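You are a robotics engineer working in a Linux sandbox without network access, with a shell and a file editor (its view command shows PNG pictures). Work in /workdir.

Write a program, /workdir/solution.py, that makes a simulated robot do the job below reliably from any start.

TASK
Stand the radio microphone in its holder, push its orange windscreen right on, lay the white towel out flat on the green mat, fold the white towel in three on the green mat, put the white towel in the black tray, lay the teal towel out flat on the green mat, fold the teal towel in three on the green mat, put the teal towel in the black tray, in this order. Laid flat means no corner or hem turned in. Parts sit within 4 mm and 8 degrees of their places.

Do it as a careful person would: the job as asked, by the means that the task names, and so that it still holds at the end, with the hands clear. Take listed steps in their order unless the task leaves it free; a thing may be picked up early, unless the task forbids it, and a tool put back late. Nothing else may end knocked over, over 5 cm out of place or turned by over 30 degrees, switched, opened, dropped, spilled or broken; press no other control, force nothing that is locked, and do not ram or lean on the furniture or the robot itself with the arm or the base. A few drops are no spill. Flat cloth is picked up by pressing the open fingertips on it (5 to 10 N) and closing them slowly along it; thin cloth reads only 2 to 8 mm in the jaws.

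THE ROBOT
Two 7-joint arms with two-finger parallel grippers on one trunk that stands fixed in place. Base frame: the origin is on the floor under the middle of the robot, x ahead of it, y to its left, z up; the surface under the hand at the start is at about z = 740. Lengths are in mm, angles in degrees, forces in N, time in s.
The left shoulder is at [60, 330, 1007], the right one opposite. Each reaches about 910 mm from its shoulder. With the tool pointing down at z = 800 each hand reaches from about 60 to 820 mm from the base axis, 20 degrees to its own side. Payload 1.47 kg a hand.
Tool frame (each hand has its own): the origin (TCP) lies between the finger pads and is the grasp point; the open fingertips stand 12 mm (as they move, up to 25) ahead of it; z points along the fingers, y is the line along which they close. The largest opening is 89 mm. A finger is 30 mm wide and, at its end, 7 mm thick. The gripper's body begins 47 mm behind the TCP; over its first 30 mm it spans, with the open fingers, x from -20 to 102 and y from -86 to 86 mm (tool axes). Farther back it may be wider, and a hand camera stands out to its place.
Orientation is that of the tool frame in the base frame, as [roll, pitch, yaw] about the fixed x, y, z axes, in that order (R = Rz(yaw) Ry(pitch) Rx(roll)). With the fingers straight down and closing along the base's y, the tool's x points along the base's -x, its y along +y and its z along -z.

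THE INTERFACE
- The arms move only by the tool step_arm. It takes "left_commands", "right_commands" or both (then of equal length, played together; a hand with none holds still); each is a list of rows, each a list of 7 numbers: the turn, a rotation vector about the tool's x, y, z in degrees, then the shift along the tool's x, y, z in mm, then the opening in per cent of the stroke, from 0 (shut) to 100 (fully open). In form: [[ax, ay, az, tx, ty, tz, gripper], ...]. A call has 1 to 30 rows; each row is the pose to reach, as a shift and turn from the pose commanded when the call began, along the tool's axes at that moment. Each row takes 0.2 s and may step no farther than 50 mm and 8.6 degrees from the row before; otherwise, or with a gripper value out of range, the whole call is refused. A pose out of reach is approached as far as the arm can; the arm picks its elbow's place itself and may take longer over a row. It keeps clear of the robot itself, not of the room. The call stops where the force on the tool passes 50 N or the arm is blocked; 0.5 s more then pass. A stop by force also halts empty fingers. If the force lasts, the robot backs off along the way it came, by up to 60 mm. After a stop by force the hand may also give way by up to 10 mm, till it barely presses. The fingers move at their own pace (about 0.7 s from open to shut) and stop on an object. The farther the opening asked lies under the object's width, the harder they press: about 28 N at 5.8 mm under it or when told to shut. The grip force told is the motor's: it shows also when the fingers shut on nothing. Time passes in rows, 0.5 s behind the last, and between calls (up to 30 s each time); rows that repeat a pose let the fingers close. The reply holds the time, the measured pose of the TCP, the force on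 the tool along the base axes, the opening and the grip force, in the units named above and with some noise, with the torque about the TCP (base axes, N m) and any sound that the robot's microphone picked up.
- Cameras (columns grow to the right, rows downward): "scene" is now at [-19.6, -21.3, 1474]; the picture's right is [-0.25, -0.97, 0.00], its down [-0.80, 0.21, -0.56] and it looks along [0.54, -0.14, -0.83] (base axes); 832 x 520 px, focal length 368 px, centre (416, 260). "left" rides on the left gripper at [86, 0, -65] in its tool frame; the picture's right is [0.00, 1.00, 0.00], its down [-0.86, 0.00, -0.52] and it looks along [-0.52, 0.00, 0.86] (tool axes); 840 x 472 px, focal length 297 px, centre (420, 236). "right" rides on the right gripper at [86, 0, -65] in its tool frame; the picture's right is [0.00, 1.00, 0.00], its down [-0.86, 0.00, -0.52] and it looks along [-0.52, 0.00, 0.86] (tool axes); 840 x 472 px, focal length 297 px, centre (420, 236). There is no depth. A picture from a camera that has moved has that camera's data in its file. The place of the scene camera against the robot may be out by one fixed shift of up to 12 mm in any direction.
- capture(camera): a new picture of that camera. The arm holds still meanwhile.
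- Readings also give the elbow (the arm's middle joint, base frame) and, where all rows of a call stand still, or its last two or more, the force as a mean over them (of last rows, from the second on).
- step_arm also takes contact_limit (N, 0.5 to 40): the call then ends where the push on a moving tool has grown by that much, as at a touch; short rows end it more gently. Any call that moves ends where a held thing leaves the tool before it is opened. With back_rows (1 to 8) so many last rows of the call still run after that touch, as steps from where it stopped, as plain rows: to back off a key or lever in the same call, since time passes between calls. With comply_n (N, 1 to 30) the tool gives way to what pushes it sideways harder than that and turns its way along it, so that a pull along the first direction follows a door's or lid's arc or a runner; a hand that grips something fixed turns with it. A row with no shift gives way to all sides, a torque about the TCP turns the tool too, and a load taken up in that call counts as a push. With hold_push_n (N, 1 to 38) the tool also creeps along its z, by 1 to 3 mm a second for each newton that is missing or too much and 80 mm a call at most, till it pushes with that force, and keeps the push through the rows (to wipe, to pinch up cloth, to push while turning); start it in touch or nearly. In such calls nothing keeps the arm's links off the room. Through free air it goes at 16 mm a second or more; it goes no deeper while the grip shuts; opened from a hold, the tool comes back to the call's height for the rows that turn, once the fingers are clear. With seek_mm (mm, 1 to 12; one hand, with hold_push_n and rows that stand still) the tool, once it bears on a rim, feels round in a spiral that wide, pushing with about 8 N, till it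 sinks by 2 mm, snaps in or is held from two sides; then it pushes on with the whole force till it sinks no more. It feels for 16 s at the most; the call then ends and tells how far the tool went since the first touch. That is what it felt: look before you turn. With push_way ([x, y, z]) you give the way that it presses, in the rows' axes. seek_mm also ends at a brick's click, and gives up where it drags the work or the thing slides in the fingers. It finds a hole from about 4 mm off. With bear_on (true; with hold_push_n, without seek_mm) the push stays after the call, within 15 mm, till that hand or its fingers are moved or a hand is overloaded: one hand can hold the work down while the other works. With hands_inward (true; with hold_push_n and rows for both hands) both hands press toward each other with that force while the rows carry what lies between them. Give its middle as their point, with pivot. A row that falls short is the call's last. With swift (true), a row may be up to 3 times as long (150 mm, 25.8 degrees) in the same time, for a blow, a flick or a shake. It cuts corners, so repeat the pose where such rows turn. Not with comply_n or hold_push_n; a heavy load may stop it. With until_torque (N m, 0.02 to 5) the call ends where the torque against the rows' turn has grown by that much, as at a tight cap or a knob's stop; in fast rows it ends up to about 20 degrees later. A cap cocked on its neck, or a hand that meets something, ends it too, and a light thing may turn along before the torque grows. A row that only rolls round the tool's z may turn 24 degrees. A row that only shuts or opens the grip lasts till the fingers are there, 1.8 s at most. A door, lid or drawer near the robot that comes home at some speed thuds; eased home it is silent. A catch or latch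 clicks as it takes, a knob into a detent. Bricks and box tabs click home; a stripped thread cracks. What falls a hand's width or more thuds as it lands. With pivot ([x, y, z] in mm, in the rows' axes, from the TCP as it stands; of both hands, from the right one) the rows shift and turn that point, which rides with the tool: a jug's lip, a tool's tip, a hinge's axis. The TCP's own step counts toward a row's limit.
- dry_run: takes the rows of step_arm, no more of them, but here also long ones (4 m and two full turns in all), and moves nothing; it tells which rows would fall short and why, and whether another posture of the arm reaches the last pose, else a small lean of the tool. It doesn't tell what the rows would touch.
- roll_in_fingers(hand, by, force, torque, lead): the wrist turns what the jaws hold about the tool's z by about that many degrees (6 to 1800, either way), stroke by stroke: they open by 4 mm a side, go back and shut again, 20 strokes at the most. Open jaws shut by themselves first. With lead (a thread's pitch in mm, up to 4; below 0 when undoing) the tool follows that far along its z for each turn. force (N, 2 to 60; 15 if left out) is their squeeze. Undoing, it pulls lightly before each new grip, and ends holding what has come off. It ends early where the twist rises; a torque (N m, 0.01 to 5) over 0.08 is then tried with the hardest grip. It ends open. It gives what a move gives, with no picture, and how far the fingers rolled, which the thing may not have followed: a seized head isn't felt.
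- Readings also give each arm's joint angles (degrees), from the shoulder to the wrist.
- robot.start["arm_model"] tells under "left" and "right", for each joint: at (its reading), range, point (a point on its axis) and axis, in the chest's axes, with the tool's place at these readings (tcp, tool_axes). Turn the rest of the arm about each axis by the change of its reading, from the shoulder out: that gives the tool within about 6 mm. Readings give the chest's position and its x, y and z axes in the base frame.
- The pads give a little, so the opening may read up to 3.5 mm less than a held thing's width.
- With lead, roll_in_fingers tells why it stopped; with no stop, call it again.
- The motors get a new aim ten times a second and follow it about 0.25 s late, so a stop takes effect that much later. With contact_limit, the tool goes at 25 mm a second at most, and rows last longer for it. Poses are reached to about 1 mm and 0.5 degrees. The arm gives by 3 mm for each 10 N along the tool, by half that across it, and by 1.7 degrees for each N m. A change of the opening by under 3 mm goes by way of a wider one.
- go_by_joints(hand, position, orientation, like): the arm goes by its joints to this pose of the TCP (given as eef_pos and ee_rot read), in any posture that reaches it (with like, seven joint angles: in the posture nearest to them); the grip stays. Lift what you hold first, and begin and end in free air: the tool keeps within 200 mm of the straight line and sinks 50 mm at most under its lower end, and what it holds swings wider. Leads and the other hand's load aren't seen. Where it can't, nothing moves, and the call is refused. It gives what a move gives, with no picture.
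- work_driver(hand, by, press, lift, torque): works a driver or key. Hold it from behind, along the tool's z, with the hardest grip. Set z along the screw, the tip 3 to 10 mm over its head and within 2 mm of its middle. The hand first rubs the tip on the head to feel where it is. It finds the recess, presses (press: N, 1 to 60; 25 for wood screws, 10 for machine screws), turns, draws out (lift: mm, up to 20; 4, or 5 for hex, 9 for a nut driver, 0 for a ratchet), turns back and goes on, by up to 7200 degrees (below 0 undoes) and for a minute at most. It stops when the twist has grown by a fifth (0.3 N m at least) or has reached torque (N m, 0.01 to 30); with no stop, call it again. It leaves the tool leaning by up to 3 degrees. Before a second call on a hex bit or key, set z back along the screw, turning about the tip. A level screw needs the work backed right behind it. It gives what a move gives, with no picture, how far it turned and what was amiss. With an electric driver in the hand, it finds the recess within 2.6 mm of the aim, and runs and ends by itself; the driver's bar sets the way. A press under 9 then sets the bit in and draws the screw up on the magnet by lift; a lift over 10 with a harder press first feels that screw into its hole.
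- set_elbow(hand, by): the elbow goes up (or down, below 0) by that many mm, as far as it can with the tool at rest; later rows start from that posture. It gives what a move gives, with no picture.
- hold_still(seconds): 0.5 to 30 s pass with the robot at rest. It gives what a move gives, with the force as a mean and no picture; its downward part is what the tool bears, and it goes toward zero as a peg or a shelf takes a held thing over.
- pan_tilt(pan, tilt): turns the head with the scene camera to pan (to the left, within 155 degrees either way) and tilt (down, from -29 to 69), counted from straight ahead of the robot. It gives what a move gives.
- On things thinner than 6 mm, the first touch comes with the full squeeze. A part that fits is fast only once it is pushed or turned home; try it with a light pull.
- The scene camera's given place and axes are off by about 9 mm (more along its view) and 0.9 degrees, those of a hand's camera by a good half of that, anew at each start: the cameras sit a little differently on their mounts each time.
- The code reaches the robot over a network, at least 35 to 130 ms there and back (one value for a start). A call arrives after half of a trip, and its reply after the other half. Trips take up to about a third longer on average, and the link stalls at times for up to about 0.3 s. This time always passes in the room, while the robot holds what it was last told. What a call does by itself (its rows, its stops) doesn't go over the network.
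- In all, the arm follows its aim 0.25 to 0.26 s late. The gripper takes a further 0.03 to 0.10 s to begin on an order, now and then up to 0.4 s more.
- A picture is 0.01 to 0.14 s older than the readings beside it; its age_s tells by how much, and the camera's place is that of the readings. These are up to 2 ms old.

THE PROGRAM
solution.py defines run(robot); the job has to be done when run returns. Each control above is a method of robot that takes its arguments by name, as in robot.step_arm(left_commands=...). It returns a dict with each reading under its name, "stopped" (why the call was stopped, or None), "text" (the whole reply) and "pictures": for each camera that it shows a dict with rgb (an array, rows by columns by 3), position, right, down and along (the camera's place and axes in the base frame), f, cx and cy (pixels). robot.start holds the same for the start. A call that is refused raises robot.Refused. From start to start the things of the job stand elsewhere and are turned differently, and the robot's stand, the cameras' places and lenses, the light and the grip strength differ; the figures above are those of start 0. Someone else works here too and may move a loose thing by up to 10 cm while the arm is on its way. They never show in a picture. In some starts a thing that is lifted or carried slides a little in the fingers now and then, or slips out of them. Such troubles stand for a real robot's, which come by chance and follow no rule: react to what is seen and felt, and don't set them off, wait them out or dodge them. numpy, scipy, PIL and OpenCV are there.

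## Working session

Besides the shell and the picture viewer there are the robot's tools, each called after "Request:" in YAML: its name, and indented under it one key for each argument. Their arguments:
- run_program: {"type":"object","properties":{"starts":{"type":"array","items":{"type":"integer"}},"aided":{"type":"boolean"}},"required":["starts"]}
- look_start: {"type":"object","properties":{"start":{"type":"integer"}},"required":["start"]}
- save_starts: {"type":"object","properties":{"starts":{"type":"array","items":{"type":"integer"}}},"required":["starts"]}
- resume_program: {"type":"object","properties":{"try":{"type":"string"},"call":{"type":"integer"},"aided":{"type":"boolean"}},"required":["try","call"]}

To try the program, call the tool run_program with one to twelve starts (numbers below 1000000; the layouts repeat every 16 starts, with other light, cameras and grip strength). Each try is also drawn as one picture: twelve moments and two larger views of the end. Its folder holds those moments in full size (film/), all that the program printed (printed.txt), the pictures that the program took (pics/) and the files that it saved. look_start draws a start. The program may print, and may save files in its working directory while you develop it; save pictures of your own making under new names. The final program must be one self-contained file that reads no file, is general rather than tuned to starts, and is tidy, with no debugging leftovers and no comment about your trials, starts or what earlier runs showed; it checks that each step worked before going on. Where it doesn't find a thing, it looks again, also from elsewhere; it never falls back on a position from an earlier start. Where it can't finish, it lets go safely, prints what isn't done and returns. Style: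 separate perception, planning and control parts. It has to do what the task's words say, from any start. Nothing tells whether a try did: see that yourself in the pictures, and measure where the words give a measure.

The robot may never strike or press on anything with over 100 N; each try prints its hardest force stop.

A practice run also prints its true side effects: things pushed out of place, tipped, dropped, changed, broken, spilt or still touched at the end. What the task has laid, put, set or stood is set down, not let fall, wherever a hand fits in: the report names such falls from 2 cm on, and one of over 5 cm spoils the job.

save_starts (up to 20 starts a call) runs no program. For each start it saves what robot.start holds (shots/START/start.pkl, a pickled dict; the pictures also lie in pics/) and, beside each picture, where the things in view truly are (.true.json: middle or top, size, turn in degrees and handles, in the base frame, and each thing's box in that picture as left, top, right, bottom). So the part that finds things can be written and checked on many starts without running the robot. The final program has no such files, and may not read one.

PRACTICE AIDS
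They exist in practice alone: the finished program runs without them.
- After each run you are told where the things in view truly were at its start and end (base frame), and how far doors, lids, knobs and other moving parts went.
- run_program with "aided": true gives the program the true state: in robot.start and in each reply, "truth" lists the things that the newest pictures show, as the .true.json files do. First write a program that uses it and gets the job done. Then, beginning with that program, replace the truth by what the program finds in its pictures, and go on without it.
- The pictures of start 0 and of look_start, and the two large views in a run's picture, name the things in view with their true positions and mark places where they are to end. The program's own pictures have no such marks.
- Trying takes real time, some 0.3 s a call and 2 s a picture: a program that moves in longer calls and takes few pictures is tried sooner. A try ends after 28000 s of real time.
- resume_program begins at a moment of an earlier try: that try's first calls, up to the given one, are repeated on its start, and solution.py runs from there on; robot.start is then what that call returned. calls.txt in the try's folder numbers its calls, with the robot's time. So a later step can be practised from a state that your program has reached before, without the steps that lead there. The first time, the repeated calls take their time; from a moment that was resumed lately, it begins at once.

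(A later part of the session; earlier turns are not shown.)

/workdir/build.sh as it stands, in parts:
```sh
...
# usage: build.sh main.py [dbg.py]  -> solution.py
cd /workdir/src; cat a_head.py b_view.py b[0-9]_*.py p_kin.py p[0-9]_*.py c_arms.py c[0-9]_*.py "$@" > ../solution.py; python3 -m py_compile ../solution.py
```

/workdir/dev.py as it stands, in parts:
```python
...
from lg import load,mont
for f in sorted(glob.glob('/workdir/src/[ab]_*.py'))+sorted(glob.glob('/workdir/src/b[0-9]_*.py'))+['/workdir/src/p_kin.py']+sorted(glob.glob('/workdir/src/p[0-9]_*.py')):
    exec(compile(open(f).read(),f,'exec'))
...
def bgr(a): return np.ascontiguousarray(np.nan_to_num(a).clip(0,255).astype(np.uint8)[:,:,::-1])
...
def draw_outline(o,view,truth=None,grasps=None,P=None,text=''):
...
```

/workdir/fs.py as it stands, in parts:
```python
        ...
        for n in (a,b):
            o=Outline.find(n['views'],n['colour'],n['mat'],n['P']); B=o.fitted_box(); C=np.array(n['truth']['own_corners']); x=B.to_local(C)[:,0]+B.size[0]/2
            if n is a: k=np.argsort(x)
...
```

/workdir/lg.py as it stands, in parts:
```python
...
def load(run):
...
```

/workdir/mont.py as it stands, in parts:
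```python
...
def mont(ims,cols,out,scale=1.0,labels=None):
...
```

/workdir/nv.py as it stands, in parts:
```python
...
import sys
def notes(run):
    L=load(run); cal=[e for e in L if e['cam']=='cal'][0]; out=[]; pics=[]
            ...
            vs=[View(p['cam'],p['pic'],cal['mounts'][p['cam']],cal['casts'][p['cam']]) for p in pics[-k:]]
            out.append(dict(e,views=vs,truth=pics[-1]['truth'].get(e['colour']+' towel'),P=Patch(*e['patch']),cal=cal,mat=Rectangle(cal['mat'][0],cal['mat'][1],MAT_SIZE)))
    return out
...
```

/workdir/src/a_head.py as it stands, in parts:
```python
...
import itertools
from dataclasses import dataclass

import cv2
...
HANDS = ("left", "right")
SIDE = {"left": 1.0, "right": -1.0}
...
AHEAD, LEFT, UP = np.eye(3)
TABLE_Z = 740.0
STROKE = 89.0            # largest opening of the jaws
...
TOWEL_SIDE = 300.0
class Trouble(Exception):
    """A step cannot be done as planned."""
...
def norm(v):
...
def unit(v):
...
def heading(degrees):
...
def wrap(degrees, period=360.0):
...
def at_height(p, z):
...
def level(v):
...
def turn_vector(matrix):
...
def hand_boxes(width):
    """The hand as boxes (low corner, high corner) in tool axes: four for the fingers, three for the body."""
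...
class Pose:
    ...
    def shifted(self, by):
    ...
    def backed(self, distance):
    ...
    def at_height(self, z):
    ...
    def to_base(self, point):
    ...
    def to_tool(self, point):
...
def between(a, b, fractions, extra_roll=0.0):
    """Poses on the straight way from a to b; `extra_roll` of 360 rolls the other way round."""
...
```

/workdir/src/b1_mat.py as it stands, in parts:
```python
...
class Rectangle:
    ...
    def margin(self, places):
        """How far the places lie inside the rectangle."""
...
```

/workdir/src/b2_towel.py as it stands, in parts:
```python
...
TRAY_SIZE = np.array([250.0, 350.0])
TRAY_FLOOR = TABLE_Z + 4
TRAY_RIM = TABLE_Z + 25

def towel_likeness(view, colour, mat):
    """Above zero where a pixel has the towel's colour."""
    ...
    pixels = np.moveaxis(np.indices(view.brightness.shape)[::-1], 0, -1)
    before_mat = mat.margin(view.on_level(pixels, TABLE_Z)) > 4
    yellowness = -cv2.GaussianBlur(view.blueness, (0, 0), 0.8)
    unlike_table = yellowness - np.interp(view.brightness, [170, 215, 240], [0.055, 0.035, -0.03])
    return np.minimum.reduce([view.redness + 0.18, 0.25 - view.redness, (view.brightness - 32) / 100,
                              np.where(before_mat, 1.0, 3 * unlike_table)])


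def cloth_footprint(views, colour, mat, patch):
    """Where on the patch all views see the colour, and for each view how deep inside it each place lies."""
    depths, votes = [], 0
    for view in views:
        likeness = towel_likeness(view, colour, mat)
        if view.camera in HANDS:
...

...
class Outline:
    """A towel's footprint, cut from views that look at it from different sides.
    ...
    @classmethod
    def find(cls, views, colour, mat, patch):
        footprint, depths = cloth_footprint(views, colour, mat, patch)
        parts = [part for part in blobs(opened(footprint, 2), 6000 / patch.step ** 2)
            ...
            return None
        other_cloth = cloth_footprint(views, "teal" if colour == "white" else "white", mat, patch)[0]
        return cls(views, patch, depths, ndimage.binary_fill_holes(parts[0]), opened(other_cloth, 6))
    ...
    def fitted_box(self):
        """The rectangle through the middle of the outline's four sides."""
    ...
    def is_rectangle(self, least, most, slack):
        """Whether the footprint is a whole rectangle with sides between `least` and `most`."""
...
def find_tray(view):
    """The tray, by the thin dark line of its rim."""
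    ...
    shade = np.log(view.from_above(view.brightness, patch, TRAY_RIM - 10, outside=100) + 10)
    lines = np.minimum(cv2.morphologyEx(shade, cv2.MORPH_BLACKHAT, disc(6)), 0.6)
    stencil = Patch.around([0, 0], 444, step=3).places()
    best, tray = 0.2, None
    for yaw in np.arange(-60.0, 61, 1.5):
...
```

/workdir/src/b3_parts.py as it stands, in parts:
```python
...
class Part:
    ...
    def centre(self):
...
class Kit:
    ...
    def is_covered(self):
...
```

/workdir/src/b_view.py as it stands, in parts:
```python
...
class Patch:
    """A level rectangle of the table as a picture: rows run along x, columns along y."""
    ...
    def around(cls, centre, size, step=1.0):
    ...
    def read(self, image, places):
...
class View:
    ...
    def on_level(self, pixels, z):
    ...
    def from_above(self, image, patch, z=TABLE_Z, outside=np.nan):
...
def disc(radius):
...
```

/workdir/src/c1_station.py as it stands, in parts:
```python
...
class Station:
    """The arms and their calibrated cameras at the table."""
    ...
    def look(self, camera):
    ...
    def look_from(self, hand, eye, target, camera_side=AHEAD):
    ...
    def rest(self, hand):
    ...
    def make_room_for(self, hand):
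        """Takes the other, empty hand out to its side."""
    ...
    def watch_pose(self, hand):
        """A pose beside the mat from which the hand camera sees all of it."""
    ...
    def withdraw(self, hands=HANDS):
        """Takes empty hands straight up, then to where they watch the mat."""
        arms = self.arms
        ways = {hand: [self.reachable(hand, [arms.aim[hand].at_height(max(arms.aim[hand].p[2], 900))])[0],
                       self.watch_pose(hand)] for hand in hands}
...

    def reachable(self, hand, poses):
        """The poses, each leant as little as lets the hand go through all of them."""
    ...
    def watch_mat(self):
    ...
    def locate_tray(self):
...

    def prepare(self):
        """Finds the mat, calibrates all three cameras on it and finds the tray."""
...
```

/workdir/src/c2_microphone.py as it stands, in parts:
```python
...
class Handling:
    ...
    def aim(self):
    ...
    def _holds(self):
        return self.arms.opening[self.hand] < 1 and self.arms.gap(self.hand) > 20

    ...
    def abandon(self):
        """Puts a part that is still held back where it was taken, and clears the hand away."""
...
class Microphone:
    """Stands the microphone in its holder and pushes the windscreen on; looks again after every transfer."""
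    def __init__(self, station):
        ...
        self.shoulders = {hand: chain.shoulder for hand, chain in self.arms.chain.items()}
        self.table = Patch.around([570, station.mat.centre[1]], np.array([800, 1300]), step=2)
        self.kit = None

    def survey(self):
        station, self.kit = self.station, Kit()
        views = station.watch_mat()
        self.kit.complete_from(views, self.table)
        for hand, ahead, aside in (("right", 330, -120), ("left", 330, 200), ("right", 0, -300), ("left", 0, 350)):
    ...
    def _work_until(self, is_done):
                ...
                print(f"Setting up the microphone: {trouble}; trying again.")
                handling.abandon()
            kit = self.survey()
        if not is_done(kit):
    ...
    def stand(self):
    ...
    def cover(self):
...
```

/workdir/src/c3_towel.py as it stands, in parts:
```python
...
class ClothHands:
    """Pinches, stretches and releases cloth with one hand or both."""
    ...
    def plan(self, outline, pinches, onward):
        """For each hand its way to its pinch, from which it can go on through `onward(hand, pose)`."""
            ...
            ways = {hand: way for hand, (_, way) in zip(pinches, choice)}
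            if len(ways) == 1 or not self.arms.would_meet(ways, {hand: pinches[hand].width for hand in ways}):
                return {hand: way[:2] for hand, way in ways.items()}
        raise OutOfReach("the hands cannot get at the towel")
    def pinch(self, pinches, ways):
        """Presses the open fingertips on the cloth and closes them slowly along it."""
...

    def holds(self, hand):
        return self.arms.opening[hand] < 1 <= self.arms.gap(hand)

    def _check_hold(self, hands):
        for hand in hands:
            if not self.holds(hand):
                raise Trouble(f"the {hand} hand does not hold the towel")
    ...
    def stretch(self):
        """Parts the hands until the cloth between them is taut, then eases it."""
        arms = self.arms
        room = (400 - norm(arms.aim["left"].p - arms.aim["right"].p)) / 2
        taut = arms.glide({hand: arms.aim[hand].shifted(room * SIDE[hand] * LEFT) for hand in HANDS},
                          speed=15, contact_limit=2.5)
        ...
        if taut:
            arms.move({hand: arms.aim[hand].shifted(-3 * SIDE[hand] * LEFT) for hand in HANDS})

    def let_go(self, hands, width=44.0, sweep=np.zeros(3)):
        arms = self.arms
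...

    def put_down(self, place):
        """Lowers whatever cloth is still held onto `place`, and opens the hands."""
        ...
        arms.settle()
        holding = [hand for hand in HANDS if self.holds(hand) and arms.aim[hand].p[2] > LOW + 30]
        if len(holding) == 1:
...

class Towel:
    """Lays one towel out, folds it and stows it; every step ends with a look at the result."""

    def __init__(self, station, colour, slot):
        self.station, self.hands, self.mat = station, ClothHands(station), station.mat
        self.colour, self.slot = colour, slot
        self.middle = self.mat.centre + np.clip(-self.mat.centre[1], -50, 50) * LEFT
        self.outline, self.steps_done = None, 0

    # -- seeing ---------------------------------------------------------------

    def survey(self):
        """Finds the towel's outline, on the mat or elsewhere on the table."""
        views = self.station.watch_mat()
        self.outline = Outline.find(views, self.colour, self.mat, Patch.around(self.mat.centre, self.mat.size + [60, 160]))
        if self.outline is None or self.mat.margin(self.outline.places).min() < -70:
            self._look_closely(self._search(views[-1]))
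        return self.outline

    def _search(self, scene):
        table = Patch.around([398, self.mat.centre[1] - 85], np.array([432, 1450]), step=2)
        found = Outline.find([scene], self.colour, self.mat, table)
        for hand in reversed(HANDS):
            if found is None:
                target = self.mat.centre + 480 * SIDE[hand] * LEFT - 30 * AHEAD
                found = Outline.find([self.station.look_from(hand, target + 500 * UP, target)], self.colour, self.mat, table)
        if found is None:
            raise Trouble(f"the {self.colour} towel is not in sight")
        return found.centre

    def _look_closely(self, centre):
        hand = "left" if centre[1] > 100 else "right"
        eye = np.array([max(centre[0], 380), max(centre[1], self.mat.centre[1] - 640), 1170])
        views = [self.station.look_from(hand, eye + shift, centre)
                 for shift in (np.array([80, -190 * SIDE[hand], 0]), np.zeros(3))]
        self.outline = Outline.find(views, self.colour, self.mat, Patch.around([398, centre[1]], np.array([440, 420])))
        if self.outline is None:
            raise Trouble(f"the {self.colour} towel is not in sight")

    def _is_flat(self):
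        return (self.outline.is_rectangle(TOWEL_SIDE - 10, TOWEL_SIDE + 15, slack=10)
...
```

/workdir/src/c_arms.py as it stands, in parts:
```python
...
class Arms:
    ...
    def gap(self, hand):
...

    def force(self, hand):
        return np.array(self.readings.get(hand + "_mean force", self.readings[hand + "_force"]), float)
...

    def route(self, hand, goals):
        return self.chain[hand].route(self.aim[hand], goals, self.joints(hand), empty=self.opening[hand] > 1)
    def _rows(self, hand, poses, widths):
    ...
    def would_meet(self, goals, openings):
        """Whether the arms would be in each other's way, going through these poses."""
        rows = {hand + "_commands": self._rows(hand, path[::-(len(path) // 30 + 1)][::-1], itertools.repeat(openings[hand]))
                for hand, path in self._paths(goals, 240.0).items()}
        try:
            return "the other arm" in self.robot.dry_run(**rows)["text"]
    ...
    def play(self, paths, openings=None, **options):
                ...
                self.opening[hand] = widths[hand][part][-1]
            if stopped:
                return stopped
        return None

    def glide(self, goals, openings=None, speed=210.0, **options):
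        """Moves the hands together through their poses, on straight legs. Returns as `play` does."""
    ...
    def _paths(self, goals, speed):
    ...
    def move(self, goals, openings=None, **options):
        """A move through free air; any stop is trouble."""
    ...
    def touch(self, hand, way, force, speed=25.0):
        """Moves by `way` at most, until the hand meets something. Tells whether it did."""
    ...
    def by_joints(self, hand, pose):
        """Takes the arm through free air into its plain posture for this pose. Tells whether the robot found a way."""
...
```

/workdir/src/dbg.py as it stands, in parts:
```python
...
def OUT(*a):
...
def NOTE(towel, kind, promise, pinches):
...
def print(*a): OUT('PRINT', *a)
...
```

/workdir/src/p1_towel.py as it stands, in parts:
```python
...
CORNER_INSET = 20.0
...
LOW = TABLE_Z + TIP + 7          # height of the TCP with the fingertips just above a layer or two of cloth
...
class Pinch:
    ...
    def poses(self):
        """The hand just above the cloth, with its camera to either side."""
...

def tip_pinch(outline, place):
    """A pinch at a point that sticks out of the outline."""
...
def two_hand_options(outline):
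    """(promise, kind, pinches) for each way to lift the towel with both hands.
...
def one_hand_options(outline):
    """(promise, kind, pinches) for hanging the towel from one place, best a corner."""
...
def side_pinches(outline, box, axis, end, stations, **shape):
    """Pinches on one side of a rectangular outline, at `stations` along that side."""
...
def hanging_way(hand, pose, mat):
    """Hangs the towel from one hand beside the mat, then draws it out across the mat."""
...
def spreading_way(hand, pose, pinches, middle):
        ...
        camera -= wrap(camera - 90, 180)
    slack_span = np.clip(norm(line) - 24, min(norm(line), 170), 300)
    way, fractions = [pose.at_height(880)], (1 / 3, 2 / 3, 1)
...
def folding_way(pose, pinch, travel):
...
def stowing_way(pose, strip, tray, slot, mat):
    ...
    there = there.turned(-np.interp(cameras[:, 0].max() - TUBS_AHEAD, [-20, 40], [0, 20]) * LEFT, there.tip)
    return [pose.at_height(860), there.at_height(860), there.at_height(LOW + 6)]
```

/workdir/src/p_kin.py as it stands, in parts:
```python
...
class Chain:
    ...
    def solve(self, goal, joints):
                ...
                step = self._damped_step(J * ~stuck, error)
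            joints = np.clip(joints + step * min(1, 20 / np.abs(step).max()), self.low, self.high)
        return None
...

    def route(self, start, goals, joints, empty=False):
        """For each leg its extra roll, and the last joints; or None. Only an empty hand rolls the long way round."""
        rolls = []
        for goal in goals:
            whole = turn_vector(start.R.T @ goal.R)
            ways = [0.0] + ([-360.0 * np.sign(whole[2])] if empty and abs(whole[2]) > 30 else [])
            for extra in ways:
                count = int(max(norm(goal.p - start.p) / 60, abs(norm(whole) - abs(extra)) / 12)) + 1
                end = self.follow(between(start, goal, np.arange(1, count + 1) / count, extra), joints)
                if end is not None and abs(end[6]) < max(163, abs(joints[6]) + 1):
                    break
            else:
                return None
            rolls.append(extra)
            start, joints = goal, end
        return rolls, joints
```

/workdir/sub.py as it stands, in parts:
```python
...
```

View /workdir/tmp/a.png

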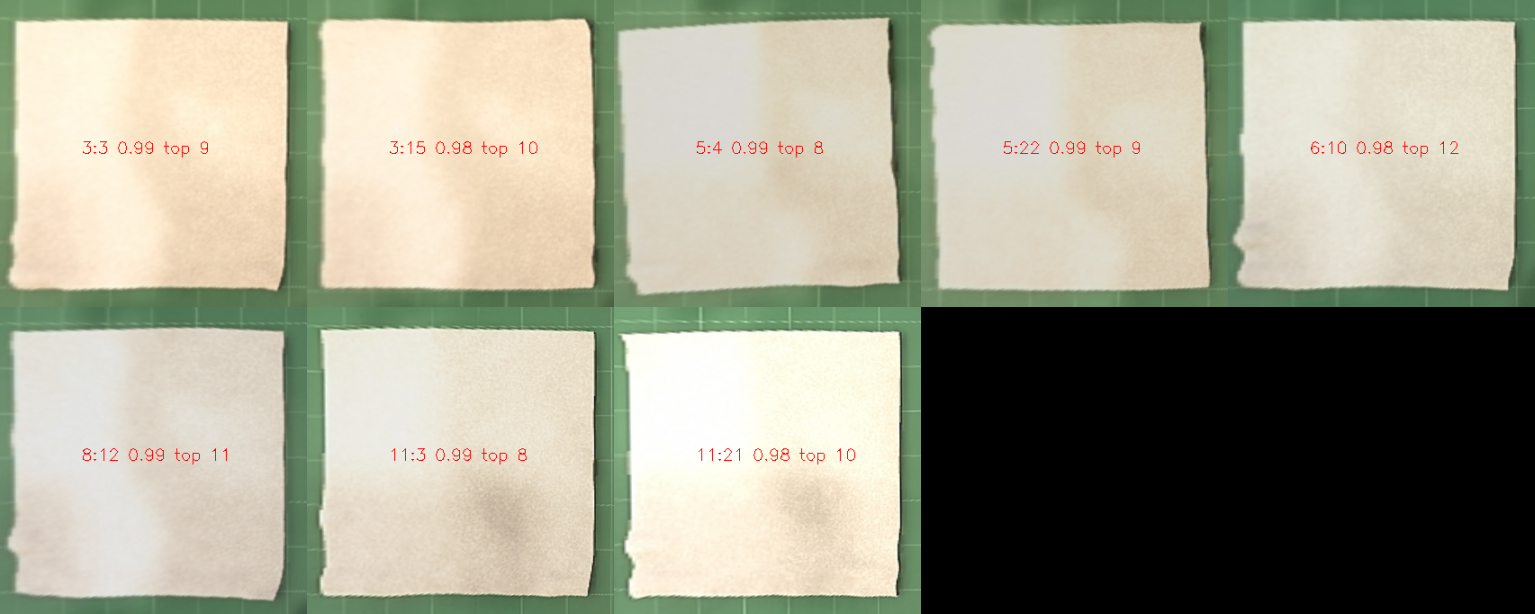

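```bash
cd /workdir && python3 - <<'E'
from sub import sub
# perception
sub('b2_towel.py','''def towel_likeness(view, colour, mat):''','''def towel_likeness(view, colour, mat, tray):''')
sub('b2_towel.py','''    before_mat = mat.margin(view.on_level(pixels, TABLE_Z)) > 4
    yellowness = -cv2.GaussianBlur(view.blueness, (0, 0), 0.8)
    unlike_table = yellowness - np.interp(view.brightness, [170, 215, 240], [0.055, 0.035, -0.03])
    return np.minimum.reduce([view.redness + 0.18, 0.25 - view.redness, (view.brightness - 32) / 100,
                              np.where(before_mat, 1.0, 3 * unlike_table)])
''','''    yellowness = -cv2.GaussianBlur(view.blueness, (0, 0), 0.8)
    unlike_ground = 3 * (yellowness - np.interp(view.brightness, [170, 215, 240], [0.055, 0.035, -0.03]))
    unlike_ground[mat.margin(view.on_level(pixels, TABLE_Z)) > 4] = 1.0
    before_tray = np.maximum(*(tray.margin(view.on_level(pixels, z)) for z in (TRAY_FLOOR + 6, TRAY_RIM))) > 3
    greys = view.brightness[before_tray & (view.redness > -0.18)]
    if len(greys):
        unlike_ground[before_tray] = view.brightness[before_tray] / np.clip(1.55 * np.percentile(greys, 25), 85, 160) - 1
    return np.minimum.reduce([view.redness + 0.18, 0.25 - view.redness, (view.brightness - 32) / 100, unlike_ground])
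''')
sub('b2_towel.py','def cloth_footprint(views, colour, mat, patch):','def cloth_footprint(views, colour, mat, tray, patch):')
sub('b2_towel.py','likeness = towel_likeness(view, colour, mat)','likeness = towel_likeness(view, colour, mat, tray)')
sub('b2_towel.py','''    def find(cls, views, colour, mat, patch):
        footprint, depths = cloth_footprint(views, colour, mat, patch)''','''    def find(cls, views, colour, mat, tray, patch):
        footprint, depths = cloth_footprint(views, colour, mat, tray, patch)''')
sub('b2_towel.py','''else "white", mat, patch)[0]''','''else "white", mat, tray, patch)[0]''')
sub('b2_towel.py','''disc(6)), 0.6)
''','''disc(6)), 0.6)
    lines[view.from_above(view.blind, patch, TRAY_RIM - 10, outside=0) > 0] = 0.1
''')
# kinematics
sub('p_kin.py','step * min(1, 20 / np.abs(step).max())','step / max(1, np.abs(step).max() / 20)')
s=open('src/p_kin.py').read(); s=s[:s.index('    def route(')]+'''    def route(self, start, goals, joints, empty=False):
        """For each leg its extra roll, and the last joints; or None.

        An empty hand rolls the long way round where that leaves the arm less twisted.
        """
        rolls = []
        for goal in goals:
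            whole, ends = turn_vector(start.R.T @ goal.R), {}
            for extra in [0.0] + ([-360.0 * np.sign(whole[2])] if empty and abs(whole[2]) > 30 else []):
                count = int(max(norm(goal.p - start.p) / 60, abs(norm(whole) - abs(extra)) / 12)) + 1
                end = self.follow(between(start, goal, np.arange(1, count + 1) / count, extra), joints)
                if end is not None and abs(end[6]) < max(163, abs(joints[6]) + 1):
                    ends[extra] = end
                    if self.twist(end) < max(180, self.twist(joints)):
                        break
            if not ends:
                return None
            rolls.append(min(ends, key=lambda extra: self.twist(ends[extra]) + abs(extra) / 10))
            start, joints = goal, ends[rolls[-1]]
        return rolls, joints

    @staticmethod
    def twist(joints):
        return np.abs(joints[::2]).sum()


'''
open('src/p_kin.py','w').write(s)
# arms
sub('c_arms.py','''        rows = {hand + "_commands": self._rows(hand, path[::-(len(path) // 30 + 1)][::-1], itertools.repeat(openings[hand]))
                for hand, path in self._paths(goals, 240.0).items()}
''','''        rows = {}
        for hand, path in self._paths(goals, 240.0).items():
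            table = np.array(self._rows(hand, path[::-(len(path) // 30 + 1)][::-1], itertools.repeat(openings[hand])))
            for before, row in zip(table[:, :3], table[1:, :3]):
                if norm(row - before) > 180:        # keeps the turn running on beyond half a turn
                    row -= 360 * unit(row)
            rows[hand + "_commands"] = table.tolist()
''')
sub('c_arms.py','''        if stopped:
            raise Trouble(stopped)

    def grip''','''        if stopped:
            raise (OutOfReach if stopped.endswith("fell short") else Trouble)(stopped)

    def grip''')
s=open('src/c1_station.py').read()
a=s.index('        ways = {hand: [self.reachable(hand, [arms.aim'); b=s.index('    def reachable')
s=s[:a]+'''        ways = {hand: [arms.aim[hand].at_height(max(arms.aim[hand].p[2], 900)), self.watch_pose(hand)] for hand in hands}
        for hand, way in ways.items():
            with contextlib.suppress(OutOfReach):
                way[:1] = self.reachable(hand, way[:1])
        if any(norm(way[-1].p - arms.aim[hand].p) > 10 or arms.opening[hand] < 85 for hand, way in ways.items()):
            with contextlib.suppress(OutOfReach):
                arms.move(ways, dict.fromkeys(hands, STROKE))
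        for hand, (_, pose) in ways.items():
            twisted = np.abs(arms.joints(hand) - arms.chain[hand].posture(pose)).max() > 25
            if (twisted or norm(arms.aim[hand].p - pose.p) > 10) and not arms.by_joints(hand, pose):
                arms.glide({hand: pose}, {hand: STROKE})

'''+s[b:]
open('src/c1_station.py','w').write(s)
# planning
sub('p1_towel.py','min(norm(line), 170)','min(norm(line), 195)')
sub('p1_towel.py','at_height(LOW + 6)','at_height(LOW + 8)')
sub('p1_towel.py','''def tip_pinch(''','''def hand_clearance(first, second):
    """The room between two nearly shut hands at these poses."""
    boxes = hand_boxes(30.0)
    lattice = np.moveaxis(np.mgrid[0:1:4j, 0:1:4j, 0:1:4j], 0, -1).reshape(-1, 1, 3)
    local = second.to_tool(first.to_base(boxes[:, 0] + lattice * (boxes[:, 1] - boxes[:, 0]))).reshape(-1, 1, 3)
    return norm(local - np.clip(local, boxes[:, 0], boxes[:, 1])).min()


def tip_pinch(''')
sub('c3_towel.py','''            if len(ways) == 1 or not self.arms.would_meet(ways, {hand: pinches[hand].width for hand in ways}):
''','''            if len(ways) == 1 or (min(map(hand_clearance, *ways.values())) > 32
                                  and not self.arms.would_meet(ways, {hand: pinches[hand].width for hand in ways})):
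''')
s=open('src/c3_towel.py').read()
a=s.index('    def let_go('); b=s.index('    def put_down')
s=s[:a]+'''    def let_go(self, hands, width=44.0):
        """Opens the hands and backs them off; a leaning hand first makes room for its lower finger."""
        arms = self.arms
        rises = {hand: 0.4 * width * abs(arms.aim[hand].R[2, 1]) for hand in hands}
        if max(rises.values()) > 4:
            arms.glide({hand: arms.aim[hand].shifted(rises[hand] * UP) for hand in hands})
        arms.grip(dict.fromkeys(hands, width), rows=2)
        arms.glide({hand: arms.aim[hand].backed(70) for hand in hands})

'''+s[b:s.index('class Towel:')]+'''class Towel:
    """Lays one towel out, folds it and stows it; every step ends with a look at the result."""

    CRUMPLED, FLAT, FOLDED_ONCE, FOLDED, STOWED = range(5)
    SHAPES = {FLAT: dict(least=[290, 290], most=[315, 315], slack=10),
              FOLDED_ONCE: dict(least=[180, 280], most=[216, 315], slack=17),
              FOLDED: dict(least=[78, 275], most=[120, 315], slack=17),
              STOWED: dict(least=[70, 255], most=[130, 325], slack=25)}

    def __init__(self, station, colour, slot):
        self.station, self.hands = station, ClothHands(station)
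        self.colour, self.slot = colour, slot
        self.outline, self.stage = None, self.CRUMPLED

    @property
    def mat(self):
        return self.station.mat

    @property
    def middle(self):
        """Where on the mat both hands work best."""
        return self.mat.centre + np.clip(-self.mat.centre[1], -50, 50) * LEFT

    # -- seeing ---------------------------------------------------------------

    def _find(self, views, patch):
        return Outline.find(views, self.colour, self.mat, self.station.tray, patch)

    def _survey(self):
        """Finds the towel's outline, on the mat or elsewhere on the table."""
        views = self.station.watch_mat()
        self.outline = self._find(views, Patch.around(self.mat.centre, self.mat.size + [60, 160]))
        if self.outline is None or self.mat.margin(self.outline.places).min() < -70:
            self.station.locate_tray()
            self.outline = self._look_closely(self._search(views[-1]))
        if self.outline is None:
            raise Trouble("it is not in sight")

    def _search(self, scene):
        table = Patch.around([398, self.mat.centre[1] - 60], np.array([432, 1500]), step=2)
        found = self._find([scene], table)
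        for hand in reversed(HANDS):
            if found is None:
                target = self.mat.centre + 480 * SIDE[hand] * LEFT - 30 * AHEAD
                found = self._find([self.station.look_from(hand, target + 500 * UP, target)], table)
        if found is None:
            raise Trouble("it is not in sight")
        return found.centre

    def _look_closely(self, centre):
        hand = "left" if centre[1] > 100 else "right"
        eye = np.array([max(centre[0], 380), max(centre[1], self.mat.centre[1] - 640), 1170])
        views = [self.station.look_from(hand, eye + shift, centre)
                 for shift in (np.array([80, -190 * SIDE[hand], 0]), np.zeros(3))]
        return self._find(views, Patch.around([398, centre[1]], np.array([440, 420])))

    def _looks(self, stage):
        """Whether the newest outline has the shape and the place of that stage."""
        ground, overhang = (self.station.tray, 10) if stage == self.STOWED else (self.mat, 0)
        return bool(self.outline and self.outline.is_rectangle(**self.SHAPES[stage])
                    and ground.margin(self.outline.places).min() > -overhang)

    def is_stowed(self):
        self.station.withdraw()
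        self.outline = self._look_closely(self.station.locate_tray().centre)
        if self.outline: NOTE(self, "end", 100 + self.station.tray.margin(self.outline.places).min(), [])
        return self._looks(self.STOWED)

    # -- laying out -----------------------------------------------------------

    def _plan_lift(self, failed, stuck):
        """The most promising lift that the arms can make and that has not just failed twice."""
        options = list(one_hand_options(self.outline))
        if self.mat.margin(self.outline.centre) > 40:
            options += [option for option in two_hand_options(self.outline) if option[0] > (0.85 if stuck else 0.2)]
        for promise, kind, pinches in sorted(options, key=lambda option: -option[0]):
            if sum(norm(place - centre_of(pinches)) < 35 for place in failed) >= 2:
                continue
            NOTE(self, kind, promise, pinches)
            for chosen in hand_choices([replace(pinch, dip=6.0 * (len(failed) % 2)) for pinch in pinches], self.mat):
                with contextlib.suppress(OutOfReach):
                    return chosen, self.hands.plan(self.outline, chosen, partial(self._laying_way, chosen))
            OUT("skip")
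        raise Trouble("no hand can take it")

    def _laying_way(self, pinches, hand, pose):
        return hanging_way(hand, pose, self.mat) if len(pinches) == 1 else spreading_way(hand, pose, pinches, self.middle)

    def _lift_and_lay(self, pinches, approach):
        """Hangs the towel from one hand or stretches it between both, then draws it out over the mat."""
        if len(pinches) == 1:
            self.station.make_room_for(*pinches)
        self.hands.pinch(pinches, approach)
        ways = {hand: self._laying_way(pinches, hand, approach[hand][-1]) for hand in pinches}
        self.hands.carry({hand: way[:-2] for hand, way in ways.items()})
        parted = self.hands.stretch() if len(pinches) == 2 else 0.0
        self.hands.carry({hand: [pose.shifted(parted * SIDE[hand] * LEFT) for pose in way[-2:]]
                          for hand, way in ways.items()}, speed=155)
        self.hands.let_go(pinches)

    def _lay_flat(self):
        futile, failed = 0, []
        for _ in range(14):
            before = self.outline.coverage
            pinches, approach = self._plan_lift(failed, stuck=futile >= 2)
            try:
                self._lift_and_lay(pinches, approach)
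                failed.clear()
            except Trouble as trouble:
                print(f"Laying out the {self.colour} towel: {trouble}; trying again.")
                failed.append(centre_of(pinches.values()))
                self.hands.put_down(self.middle)
            self._survey()
            if self._looks(self.FLAT):
                return True
            if not failed:
                opened_up = self.outline.coverage > before + 0.05
                futile = 0 if len(pinches) == 1 or opened_up else futile + 1
        return False

    # -- folding and stowing --------------------------------------------------

    def _fold_side(self, end, travel):
        """Carries the near (end -1) or the far (end 1) hem `travel` inward, over the rest."""
        box = self.outline.fitted_box()
        span = box.size[1] / 2 - CORNER_INSET
        pinches = dict(zip(HANDS, side_pinches(self.outline, box, 0, end, (span, -span), bite=30.0, width=34.0)))
        NOTE(self, "fold", travel, pinches.values())

        def onward(hand, pose):
            return folding_way(pose, pinches[hand], travel)

        approach = self.hands.plan(self.outline, pinches, onward)
        self.hands.pinch(pinches, approach)
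        self.hands.carry({hand: onward(hand, approach[hand][-1]) for hand in HANDS}, speed=100)
        self.hands.let_go(HANDS, 30.0)
        self._survey()

    def _fold_near_third(self):
        self._fold_side(-1, 2 / 3 * TOWEL_SIDE - 25)
        return self._looks(self.FOLDED_ONCE)

    def _fold_far_third(self):
        self._fold_side(1, self.outline.fitted_box().size[0] - 6)
        return self._looks(self.FOLDED)

    def _stow(self):
        station, strip = self.station, self.outline.fitted_box()
        pinches = {hand: side_pinches(self.outline, strip, 1, SIDE[hand], [0], bite=48.0, width=54.0, dip=8.0)[0]
                   for hand in HANDS}
        NOTE(self, "stow", 0, pinches.values())

        def onward(hand, pose):
            return stowing_way(pose, strip, station.tray, self.slot, self.mat)

        def carry(legs):
            self.hands.carry({hand: onward(hand, taken[hand])[legs] for hand in HANDS}, speed=125)

        station.locate_tray()
        self.hands.pinch(pinches, self.hands.plan(self.outline, pinches, onward))
        taken = dict(station.arms.aim)
        carry(slice(0, 2))
        if not station.tray_is_in_place():
            OUT("traymoved")
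            carry(slice(0, 1))
            station.locate_tray()
        carry(slice(1, 3))
        self.hands.let_go(HANDS, 50.0)
        return self.is_stowed()

    def put_away(self):
        """Goes through the steps. One that fails is tried once more if the towel lies as before; else all start afresh."""
        steps = (self._lay_flat, self._fold_near_third, self._fold_far_third, self._stow)
        failed_at = None
        for _ in range(TRIES):
            try:
                self._survey()
                if self.stage != self.CRUMPLED and not self._looks(self.stage):
                    self.stage = self.CRUMPLED
                while self.stage < self.STOWED:
                    if not steps[self.stage]():
                        raise Trouble("it does not lie as it should")
                    self.stage += 1
                return
            except Trouble as trouble:
                print(f"Putting away the {self.colour} towel: {trouble}.")
                self.hands.put_down(self.middle)
                self.stage, failed_at = (self.CRUMPLED, None) if self.stage == failed_at else (self.stage, self.stage)
        raise Trouble(f"too many tries with the {self.colour} towel")

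    def left_to_do(self):
        steps = {self.FLAT: "lay the {} towel out flat", self.FOLDED: "fold the {} towel in three",
                 self.STOWED: "put the {} towel in the tray"}
        return [step.format(self.colour) for stage, step in steps.items() if stage > self.stage]


'''
open('src/c3_towel.py','w').write(s)
sub('a_head.py','from dataclasses import dataclass\n','from dataclasses import dataclass, replace\nfrom functools import partial\n')
sub('p1_towel.py','''def tip_pinch(''','''def centre_of(pinches):
    return np.mean([pinch.middle for pinch in pinches], axis=0)


def hand_choices(pinches, mat):
    """The ways to give the pinches to the hands."""
    if len(pinches) == 1:
        return [{"left" if pinches[0].edge[1] > mat.centre[1] + 230 else "right": pinches[0]}]
    return [dict(zip(HANDS, order)) for order in itertools.permutations(sorted(pinches, key=lambda pinch: -pinch.edge[1]))
            if order[0].edge[1] > order[1].edge[1] - 60]


def tip_pinch(''')
sub('c1_station.py','''    def prepare(self):''','''    def tray_is_in_place(self):
        seen = find_tray(self.look("scene"))
        return seen is not None and norm(seen.centre - self.tray.centre) < 9 and abs(seen.yaw - self.tray.yaw) < 4

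    def prepare(self):''')
E
cat > src/d_job.py <<'E'
# ----------------------------------------------------------------------------
# The job
# ----------------------------------------------------------------------------

def run(robot):
    station = Station(robot)
    microphone = Microphone(station)
    towels = [Towel(station, "white", slot=54.0), Towel(station, "teal", slot=-54.0)]
    try:
        station.prepare()
        CAL(station)
        microphone.stand()
        microphone.cover()
        for towel in towels:
            towel.put_away()
        if not towels[0].is_stowed():
            towels[0].stage = Towel.CRUMPLED
            towels[0].put_away()
        microphone.survey()
        microphone.cover()
    except Trouble as trouble:
        print(f"Stopping: {trouble}.")
    with contextlib.suppress(Trouble):
        if station.mat:
            station.withdraw()
    undone = [step for worker in (microphone, *towels) for step in worker.left_to_do()]
    print("Not done: " + "; ".join(undone) + "." if undone else "The job is done.")
E
cat >> src/dbg.py <<'E'
def CAL(station): SPY.log.append(dict(cam='cal', mat=(station.mat.centre, station.mat.yaw), mounts=station.mounts, casts=station.casts, tray=(station.tray.centre, station.tray.yaw)))
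TRIES = 2
E
sed -n 290,330p src/b3_parts.py
```

```text
    return Rectangle(found.centre, found.yaw, BOARD_SIZE[::1 if found.size[0] < found.size[1] else -1])


@dataclass
class Kit:
    """The microphone's parts, as far as they have been found."""
    holder: Part = None
    microphone: Part = None
    windscreen: Part = None
    board: Rectangle = None

    @property
    def parts(self):
        return [self.holder, self.microphone, self.windscreen]

    @property
    def missing(self):
        return [name for name, thing in vars(self).items() if thing is None]

    def _is_over_holder(self, part, height, slack):
        offset = part.foot - self.holder.at(height)
        return abs(offset @ self.holder.axis) < slack and norm(offset) < 5 + height / 30

    def is_covered(self):
        return self._is_over_holder(self.windscreen, SOCKET_FLOOR + self.microphone.length - COVER_DEPTH, 3.5)

    def stands(self):
        return self.microphone.tilt < 20 and self._is_over_holder(self.microphone, SOCKET_FLOOR, 4)

    def complete_from(self, views, patch):
        self.board = self.board or find_board(views, patch)
        self.holder = self.holder or find_holder(views, patch)
        self.microphone = (self.microphone or self.holder and find_standing_microphone(views, self.holder)
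                           or find_lying_microphone(views, patch))
        if self.microphone and self.microphone.tilt < 30 and not self.windscreen:
            self.windscreen = fit_windscreen(views, self.microphone.top, [self.microphone.axis])
        self.windscreen = self.windscreen or find_windscreen(views, patch)
```

```bash
cd /workdir && ls src/d_job.py && tail -2 src/dbg.py | cut -c1-60 && python3 - <<'E'
from sub import sub
sub('c3_towel.py','''        """Parts the hands until the cloth between them is taut, then eases it."""
        arms = self.arms
        room = (400 - norm(arms.aim["left"].p - arms.aim["right"].p)) / 2
''','''        """Parts the hands until the cloth between them is taut, then eases it. Tells how far each went."""
        arms = self.arms
        start = arms.aim["left"].p
        room = (400 - norm(start - arms.aim["right"].p)) / 2
''')
sub('c3_towel.py','''shifted(-3 * SIDE[hand] * LEFT) for hand in HANDS})
''','''shifted(-3 * SIDE[hand] * LEFT) for hand in HANDS})
        return (arms.aim["left"].p - start) @ LEFT
''')
sub('c3_towel.py','''    def holds(self, hand):
        return self.arms.opening[hand] < 1 <= self.arms.gap(hand)

''','')
s=open('src/c3_towel.py').read().replace('self.holds(hand) and arms','arms.holds(hand) and arms').replace('self.holds(','self.arms.holds('); open('src/c3_towel.py','w').write(s)
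sub('c_arms.py','''    def force(self, hand):''','''    def holds(self, hand, thickness=1.0):
        return self.opening[hand] < 1 and self.gap(hand) >= thickness

    def force(self, hand):''')
sub('c2_microphone.py','''return self.arms.opening[self.hand] < 1 and self.arms.gap(self.hand) > 20''','''return self.arms.holds(self.hand, thickness=20)''')
sub('c2_microphone.py','''        self.table = Patch.around([570, station.mat.centre[1]], np.array([800, 1300]), step=2)
''','')
sub('c2_microphone.py','''        views = station.watch_mat()
''','''        table = Patch.around([570, station.mat.centre[1]], np.array([800, 1300]), step=2)
        views = station.watch_mat()
''')
s=open('src/c2_microphone.py').read().replace('self.table','table').rstrip('\n')+'''

    def left_to_do(self):
        stands = bool(self.kit) and not self.kit.missing and self.kit.stands()
        steps = {"stand the microphone in its holder": stands, "push its windscreen on": stands and self.kit.is_covered()}
        return [step for step, done in steps.items() if not done]

'''
open('src/c2_microphone.py','w').write(s)
sub('c2_microphone.py','''                handling.abandon()
''','''                with contextlib.suppress(Trouble):
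                    handling.abandon()
                self.station.let_go_safely()
''')
sub('c1_station.py','''    def reachable(''','''    def let_go_safely(self):
        """Sets whatever is still held down on the mat, and takes the hands clear."""
        arms = self.arms
        for hand in filter(arms.holds, HANDS):
            place = self.mat.centre + 130 * SIDE[hand] * LEFT
            arms.glide({hand: arms.aim[hand].shifted(level(place - arms.aim[hand].p))}, speed=100)
            arms.touch(hand, (TABLE_Z - arms.aim[hand].p[2]) * UP, force=4)
            arms.grip({hand: min(arms.gap(hand) + 25, STROKE)}, rows=3)
        self.withdraw()

    def reachable(''')
sub('d_job.py','''            station.withdraw()
''','''            station.let_go_safely()
''')
# dev tools follow the new signature
s=open('nv.py').read().replace("MAT_SIZE)))","MAT_SIZE),tray=tray_of(cal,pics[-1]['truth'])))").replace("def notes","""def tray_of(cal,T):
    if 'black tray' in T: return Rectangle(at_height(T['black tray']['centre'],740),wrap(T['black tray']['yaw']+90,180),TRAY_SIZE)
    return Rectangle(*cal['tray'],TRAY_SIZE)
def notes"""); open('nv.py','w').write(s)
for f in ('ov.py','fs.py'):
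    s=open(f).read().replace("n['mat'],n['P']","n['mat'],n['tray'],n['P']"); open(f,'w').write(s)
E
cat > t11.py <<'E'
from t8 import *
ims=[]
for d in sorted(glob.glob('runs/013*'),key=lambda d:int(d.split('start')[1])):
    run=d[5:]; L=load(run)
    for e in [e for e in L if e['cam']=='note' and e['kind']=='stow'][:2]:
        n=e['n']; V,mat=views(run,range(n+1,n+27)); t0,t1,t=[find_tray(v) for v in V[:3]]
        o=Outline.find(V[3:5],'white',mat,t,Patch.around([398,t.centre[1]],np.array([440,420]))); B=o.fitted_box()
        s=Outline.find([V[2]],'white',mat,t,Patch.around([398,mat.centre[1]-60],np.array([432,1500]),step=2))
        print(run[9:],t1 and (round(norm(t1.centre-t0.centre)),t1.yaw-t0.yaw),B.size.round(),np.abs(B.margin(o.places)).max().round(),t.margin(o.places).min().round(),o.is_rectangle([70,255],[130,325],25),s and norm(s.centre-o.centre).round(),o.other_cloth.sum())
E
python3 t11.py
cat > src/e9.py <<'E'
Microphone.stand=Microphone.cover=Microphone.survey=lambda s:None
E
./build.sh d_job.py dbg.py e9.py && python3 fake.py 0 -170; grep -v "^#" tmp/trace.txt | cut -c1-150
```

```text
src/d_job.py
def CAL(station): SPY.log.append(dict(cam='cal', mat=(statio
TRIES = 2
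1 (348, np.float64(1.5)) [ 98. 294.] 4.0 14.0 True 13.0 0
2 (0, np.float64(0.0)) [ 98. 281.] 15.0 16.0 True 15.0 0
3 (0, np.float64(0.0)) [ 99. 296.] 4.0 17.0 True 11.0 0
3 (36, np.float64(-3.0)) [100. 298.] 6.0 11.0 True 10.0 0
4 (348, np.float64(-3.0)) [ 97. 296.] 4.0 15.0 True 12.0 0
5 (0, np.float64(0.0)) [100. 294.] 7.0 18.0 True 16.0 0
5 (3, np.float64(0.0)) [100. 297.] 6.0 20.0 True 12.0 0
6 (0, np.float64(0.0)) [100. 296.] 4.0 15.0 True 13.0 0
7 (36, np.float64(0.0)) [ 99. 294.] 9.0 13.0 True 10.0 0
8 (0, np.float64(0.0)) [102. 296.] 4.0 17.0 True 10.0 0
8 (0, np.float64(0.0)) [103. 295.] 4.0 15.0 True 10.0 0
11 (0, np.float64(0.0)) [104. 298.] 8.0 14.0 True 13.0 0
11 (0, np.float64(0.0)) [104. 288.] 18.0 16.0 True 17.0 0
12 (453, np.float64(-3.0)) [102. 298.] 4.0 18.0 True 14.0 0
15 (0, np.float64(0.0)) [ 99. 294.] 9.0 17.0 True 14.0 0
>> white hang 0.19 cov 0.17 box [118.8 133.1] dev 21 [] None None
>> white skew 0.36 cov 0.32 box [122.2 262.5] dev 64 [] None None
>> white hem 0.99 cov 0.52 box [230.1 215.4] dev 65 [] None None
>> white fold 175.00 cov 0.96 box [294.8 292.5] dev 1 [] None None
>> white fold 189.90 cov 0.64 box [195.9 292.1] dev 1 [] None None
>> white stow 0.00 cov 0.32 box [ 96.5 292.2] dev 1 [] None None
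traymoved
>> white end 107.00 cov 0.33 box [ 98.9 295.3] dev 1 [] None None
>> teal hang 0.19 cov 0.17 box [116.8 131.5] dev 21 [] None None
>> teal skew 0.36 cov 0.32 box [120.3 259.4] dev 65 [] None None
>> teal hem 0.96 cov 0.51 box [227.9 213.5] dev 65 [] None None
>> teal fold 175.00 cov 0.95 box [292.9 290.3] dev 1 [] None None
>> teal fold 187.99 cov 0.63 box [194. 290.] dev 1 [] None None
>> teal stow 0.00 cov 0.31 box [ 94.7 290.1] dev 1 [] None None
traymoved
>> teal end 123.00 cov 0.33 box [ 97.9 294.7] dev 1 [] None None
>> white end 107.00 cov 0.33 box [ 98.9 295.3] dev 1 [] None None
PRINT Not done: stand the microphone in its holder; push its windscreen on.
```

```bash
cd /workdir && cat > t11.py <<'E'
from t8 import *
ims=[]
def share(view,tray):
    patch = Patch.around(tray.centre, 480, step=3)
    shade = np.log(view.from_above(view.brightness, patch, TRAY_RIM - 10, outside=100) + 10)
    lines = cv2.dilate(np.minimum(cv2.morphologyEx(shade, cv2.MORPH_BLACKHAT, disc(6)), 0.6),disc(1))
    o=[]
    for axis in (0,1):
        r=[]
        for end in (1,-1):
            loc=np.zeros((40,2)); loc[:,axis]=end*(TRAY_SIZE[axis]/2-2); loc[:,1-axis]=np.linspace(-.43,.43,40)*TRAY_SIZE[1-axis]
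            r.append(np.mean(patch.read(lines,tray.to_base(loc))>0.25))
        o.append(max(r))
    return min(o)
for d in sorted(glob.glob('runs/013*'),key=lambda d:int(d.split('start')[1])):
    run=d[5:]; L=load(run)
    for k,e in enumerate([e for e in L if e['cam']=='note' and e['kind']=='stow']):
        n=e['n']; V,mat=views(run,range(n+1,n+27)); t=find_tray(V[0])
        print(run[9:],share(V[1],t),np.array([share(V[1],Rectangle(t.centre+r*heading(a),t.yaw,t.size)) for r in (25,60) for a in range(0,360,60)]).round(1))
        if k<2: ims.append(bgr(V[3].from_above(V[3].rgb,Patch.around(t.to_base([54,0]),np.array([200,400])),765))[::-1,::-1].copy())
mont(ims,4,'tmp/a.png',.9)
E
python3 t11.py
```

```text
1 0.475 [0.4 0.1 0.  0.2 0.  0.  0.1 0.1 0.  0.1 0.  0. ]
2 1.0 [0.4 0.2 0.1 0.1 0.1 0.  0.2 0.2 0.1 0.5 0.1 0. ]
3 0.85 [0.3 0.  0.  0.1 0.  0.  0.2 0.1 0.  0.  0.  0. ]
3 0.9 [0.3 0.1 0.  0.3 0.  0.  0.2 0.2 0.  0.1 0.1 0. ]
4 0.45 [0.2 0.2 0.  0.1 0.  0.  0.1 0.2 0.  0.3 0.  0. ]
5 0.35 [0.3 0.2 0.2 0.4 0.  0.  0.3 0.2 0.  0.1 0.  0. ]
5 0.45 [0.2 0.3 0.2 0.4 0.  0.  0.2 0.2 0.  0.2 0.1 0. ]
5 0.425 [0.1 0.2 0.2 0.4 0.  0.  0.2 0.2 0.  0.1 0.  0. ]
6 0.725 [0.4 0.1 0.  0.2 0.  0.  0.1 0.2 0.  0.7 0.  0. ]
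7 0.925 [0.2 0.1 0.  0.7 0.2 0.1 0.1 0.2 0.1 0.  0.1 0. ]
8 0.75 [0.3 0.1 0.  0.1 0.  0.  0.1 0.1 0.  0.  0.  0. ]
8 0.95 [0.2 0.1 0.  0.1 0.  0.  0.1 0.1 0.  0.1 0.  0. ]
8 0.9 [0.3 0.2 0.  0.4 0.1 0.  0.1 0.2 0.  0.  0.  0. ]
11 0.625 [0.2 0.2 0.  0.2 0.  0.1 0.1 0.1 0.2 0.1 0.  0.1]
11 0.7 [0.2 0.1 0.  0.2 0.  0.  0.2 0.2 0.1 0.  0.  0. ]
11 0.85 [0.2 0.1 0.1 0.2 0.  0.  0.2 0.1 0.1 0.1 0.  0. ]
11 1.0 [0.2 0.1 0.1 0.1 0.2 0.  0.2 0.2 0.1 0.4 0.  0. ]
12 0.375 [0.1 0.2 0.  0.1 0.  0.  0.1 0.1 0.1 0.1 0.  0. ]
15 0.55 [0.3 0.2 0.1 0.2 0.  0.  0.  0.1 0.  0.1 0.  0. ]
```

View /workdir/tmp/a.png

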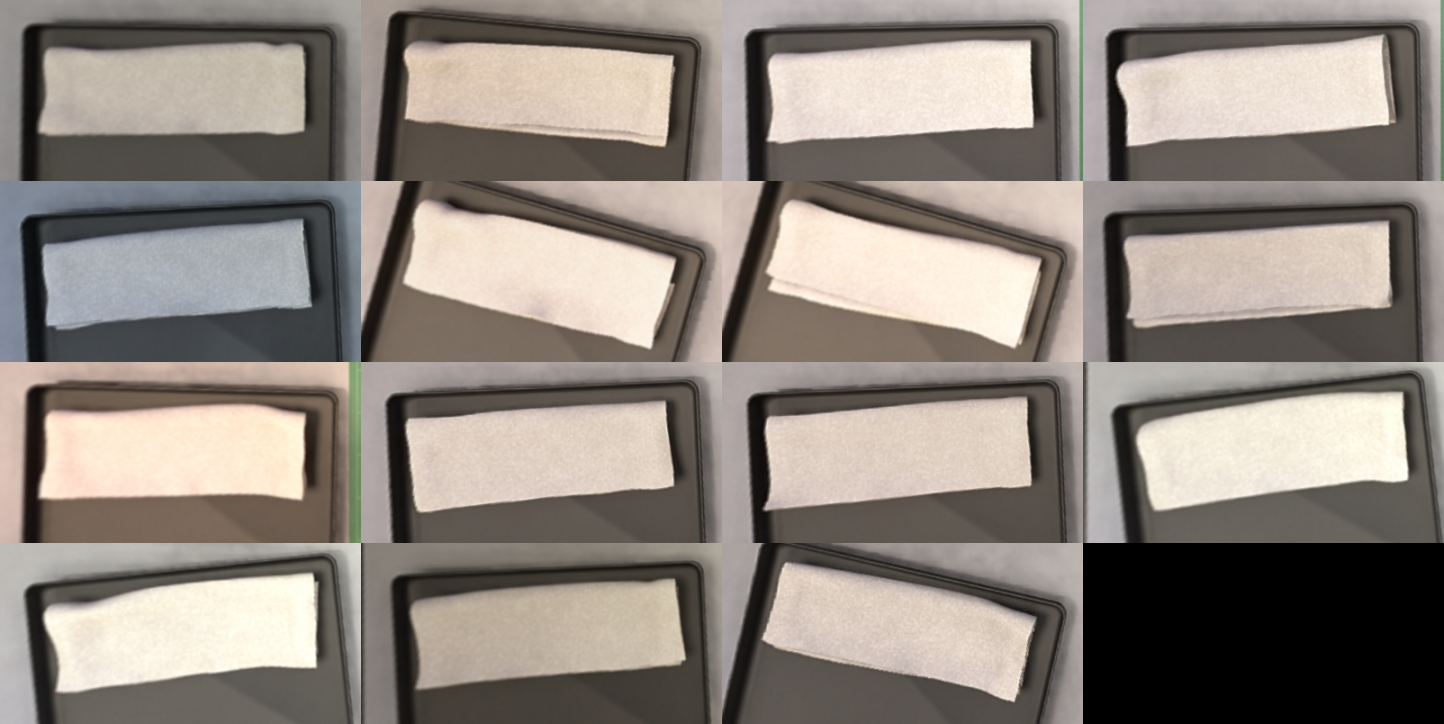

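```bash
cd /workdir && python3 - <<'E'
from sub import sub
sub('b2_towel.py','''    lines[view.from_above(view.blind, patch, TRAY_RIM - 10, outside=0) > 0] = 0.1
''','')
E
cat > t11.py <<'E'
from t8 import *
ims=[]
for run,k in (('013_start2',0),('013_start11',1),('013_start7',0)):
    L=load(run); n=[e for e in L if e['cam']=='note' and e['kind']=='stow'][k]['n']; V,mat=views(run,range(n+1,n+27)); t=find_tray(V[2]); P=Patch.around(t.to_base([54,0]),np.array([200,420]))
    o=Outline.find(V[3:5],'white',mat,t,Patch.around([398,t.centre[1]],np.array([440,420])))
    for v in V[3:5]: ims+=[draw_outline(o,v,P=P),(255*(v.from_above(towel_likeness(v,'white',mat,t),P,743)>0)).astype(np.uint8)[::-1,::-1]]
mont(ims,4,'tmp/a.png',.8)
E
python3 t11.py
```

```text
(no output)
```

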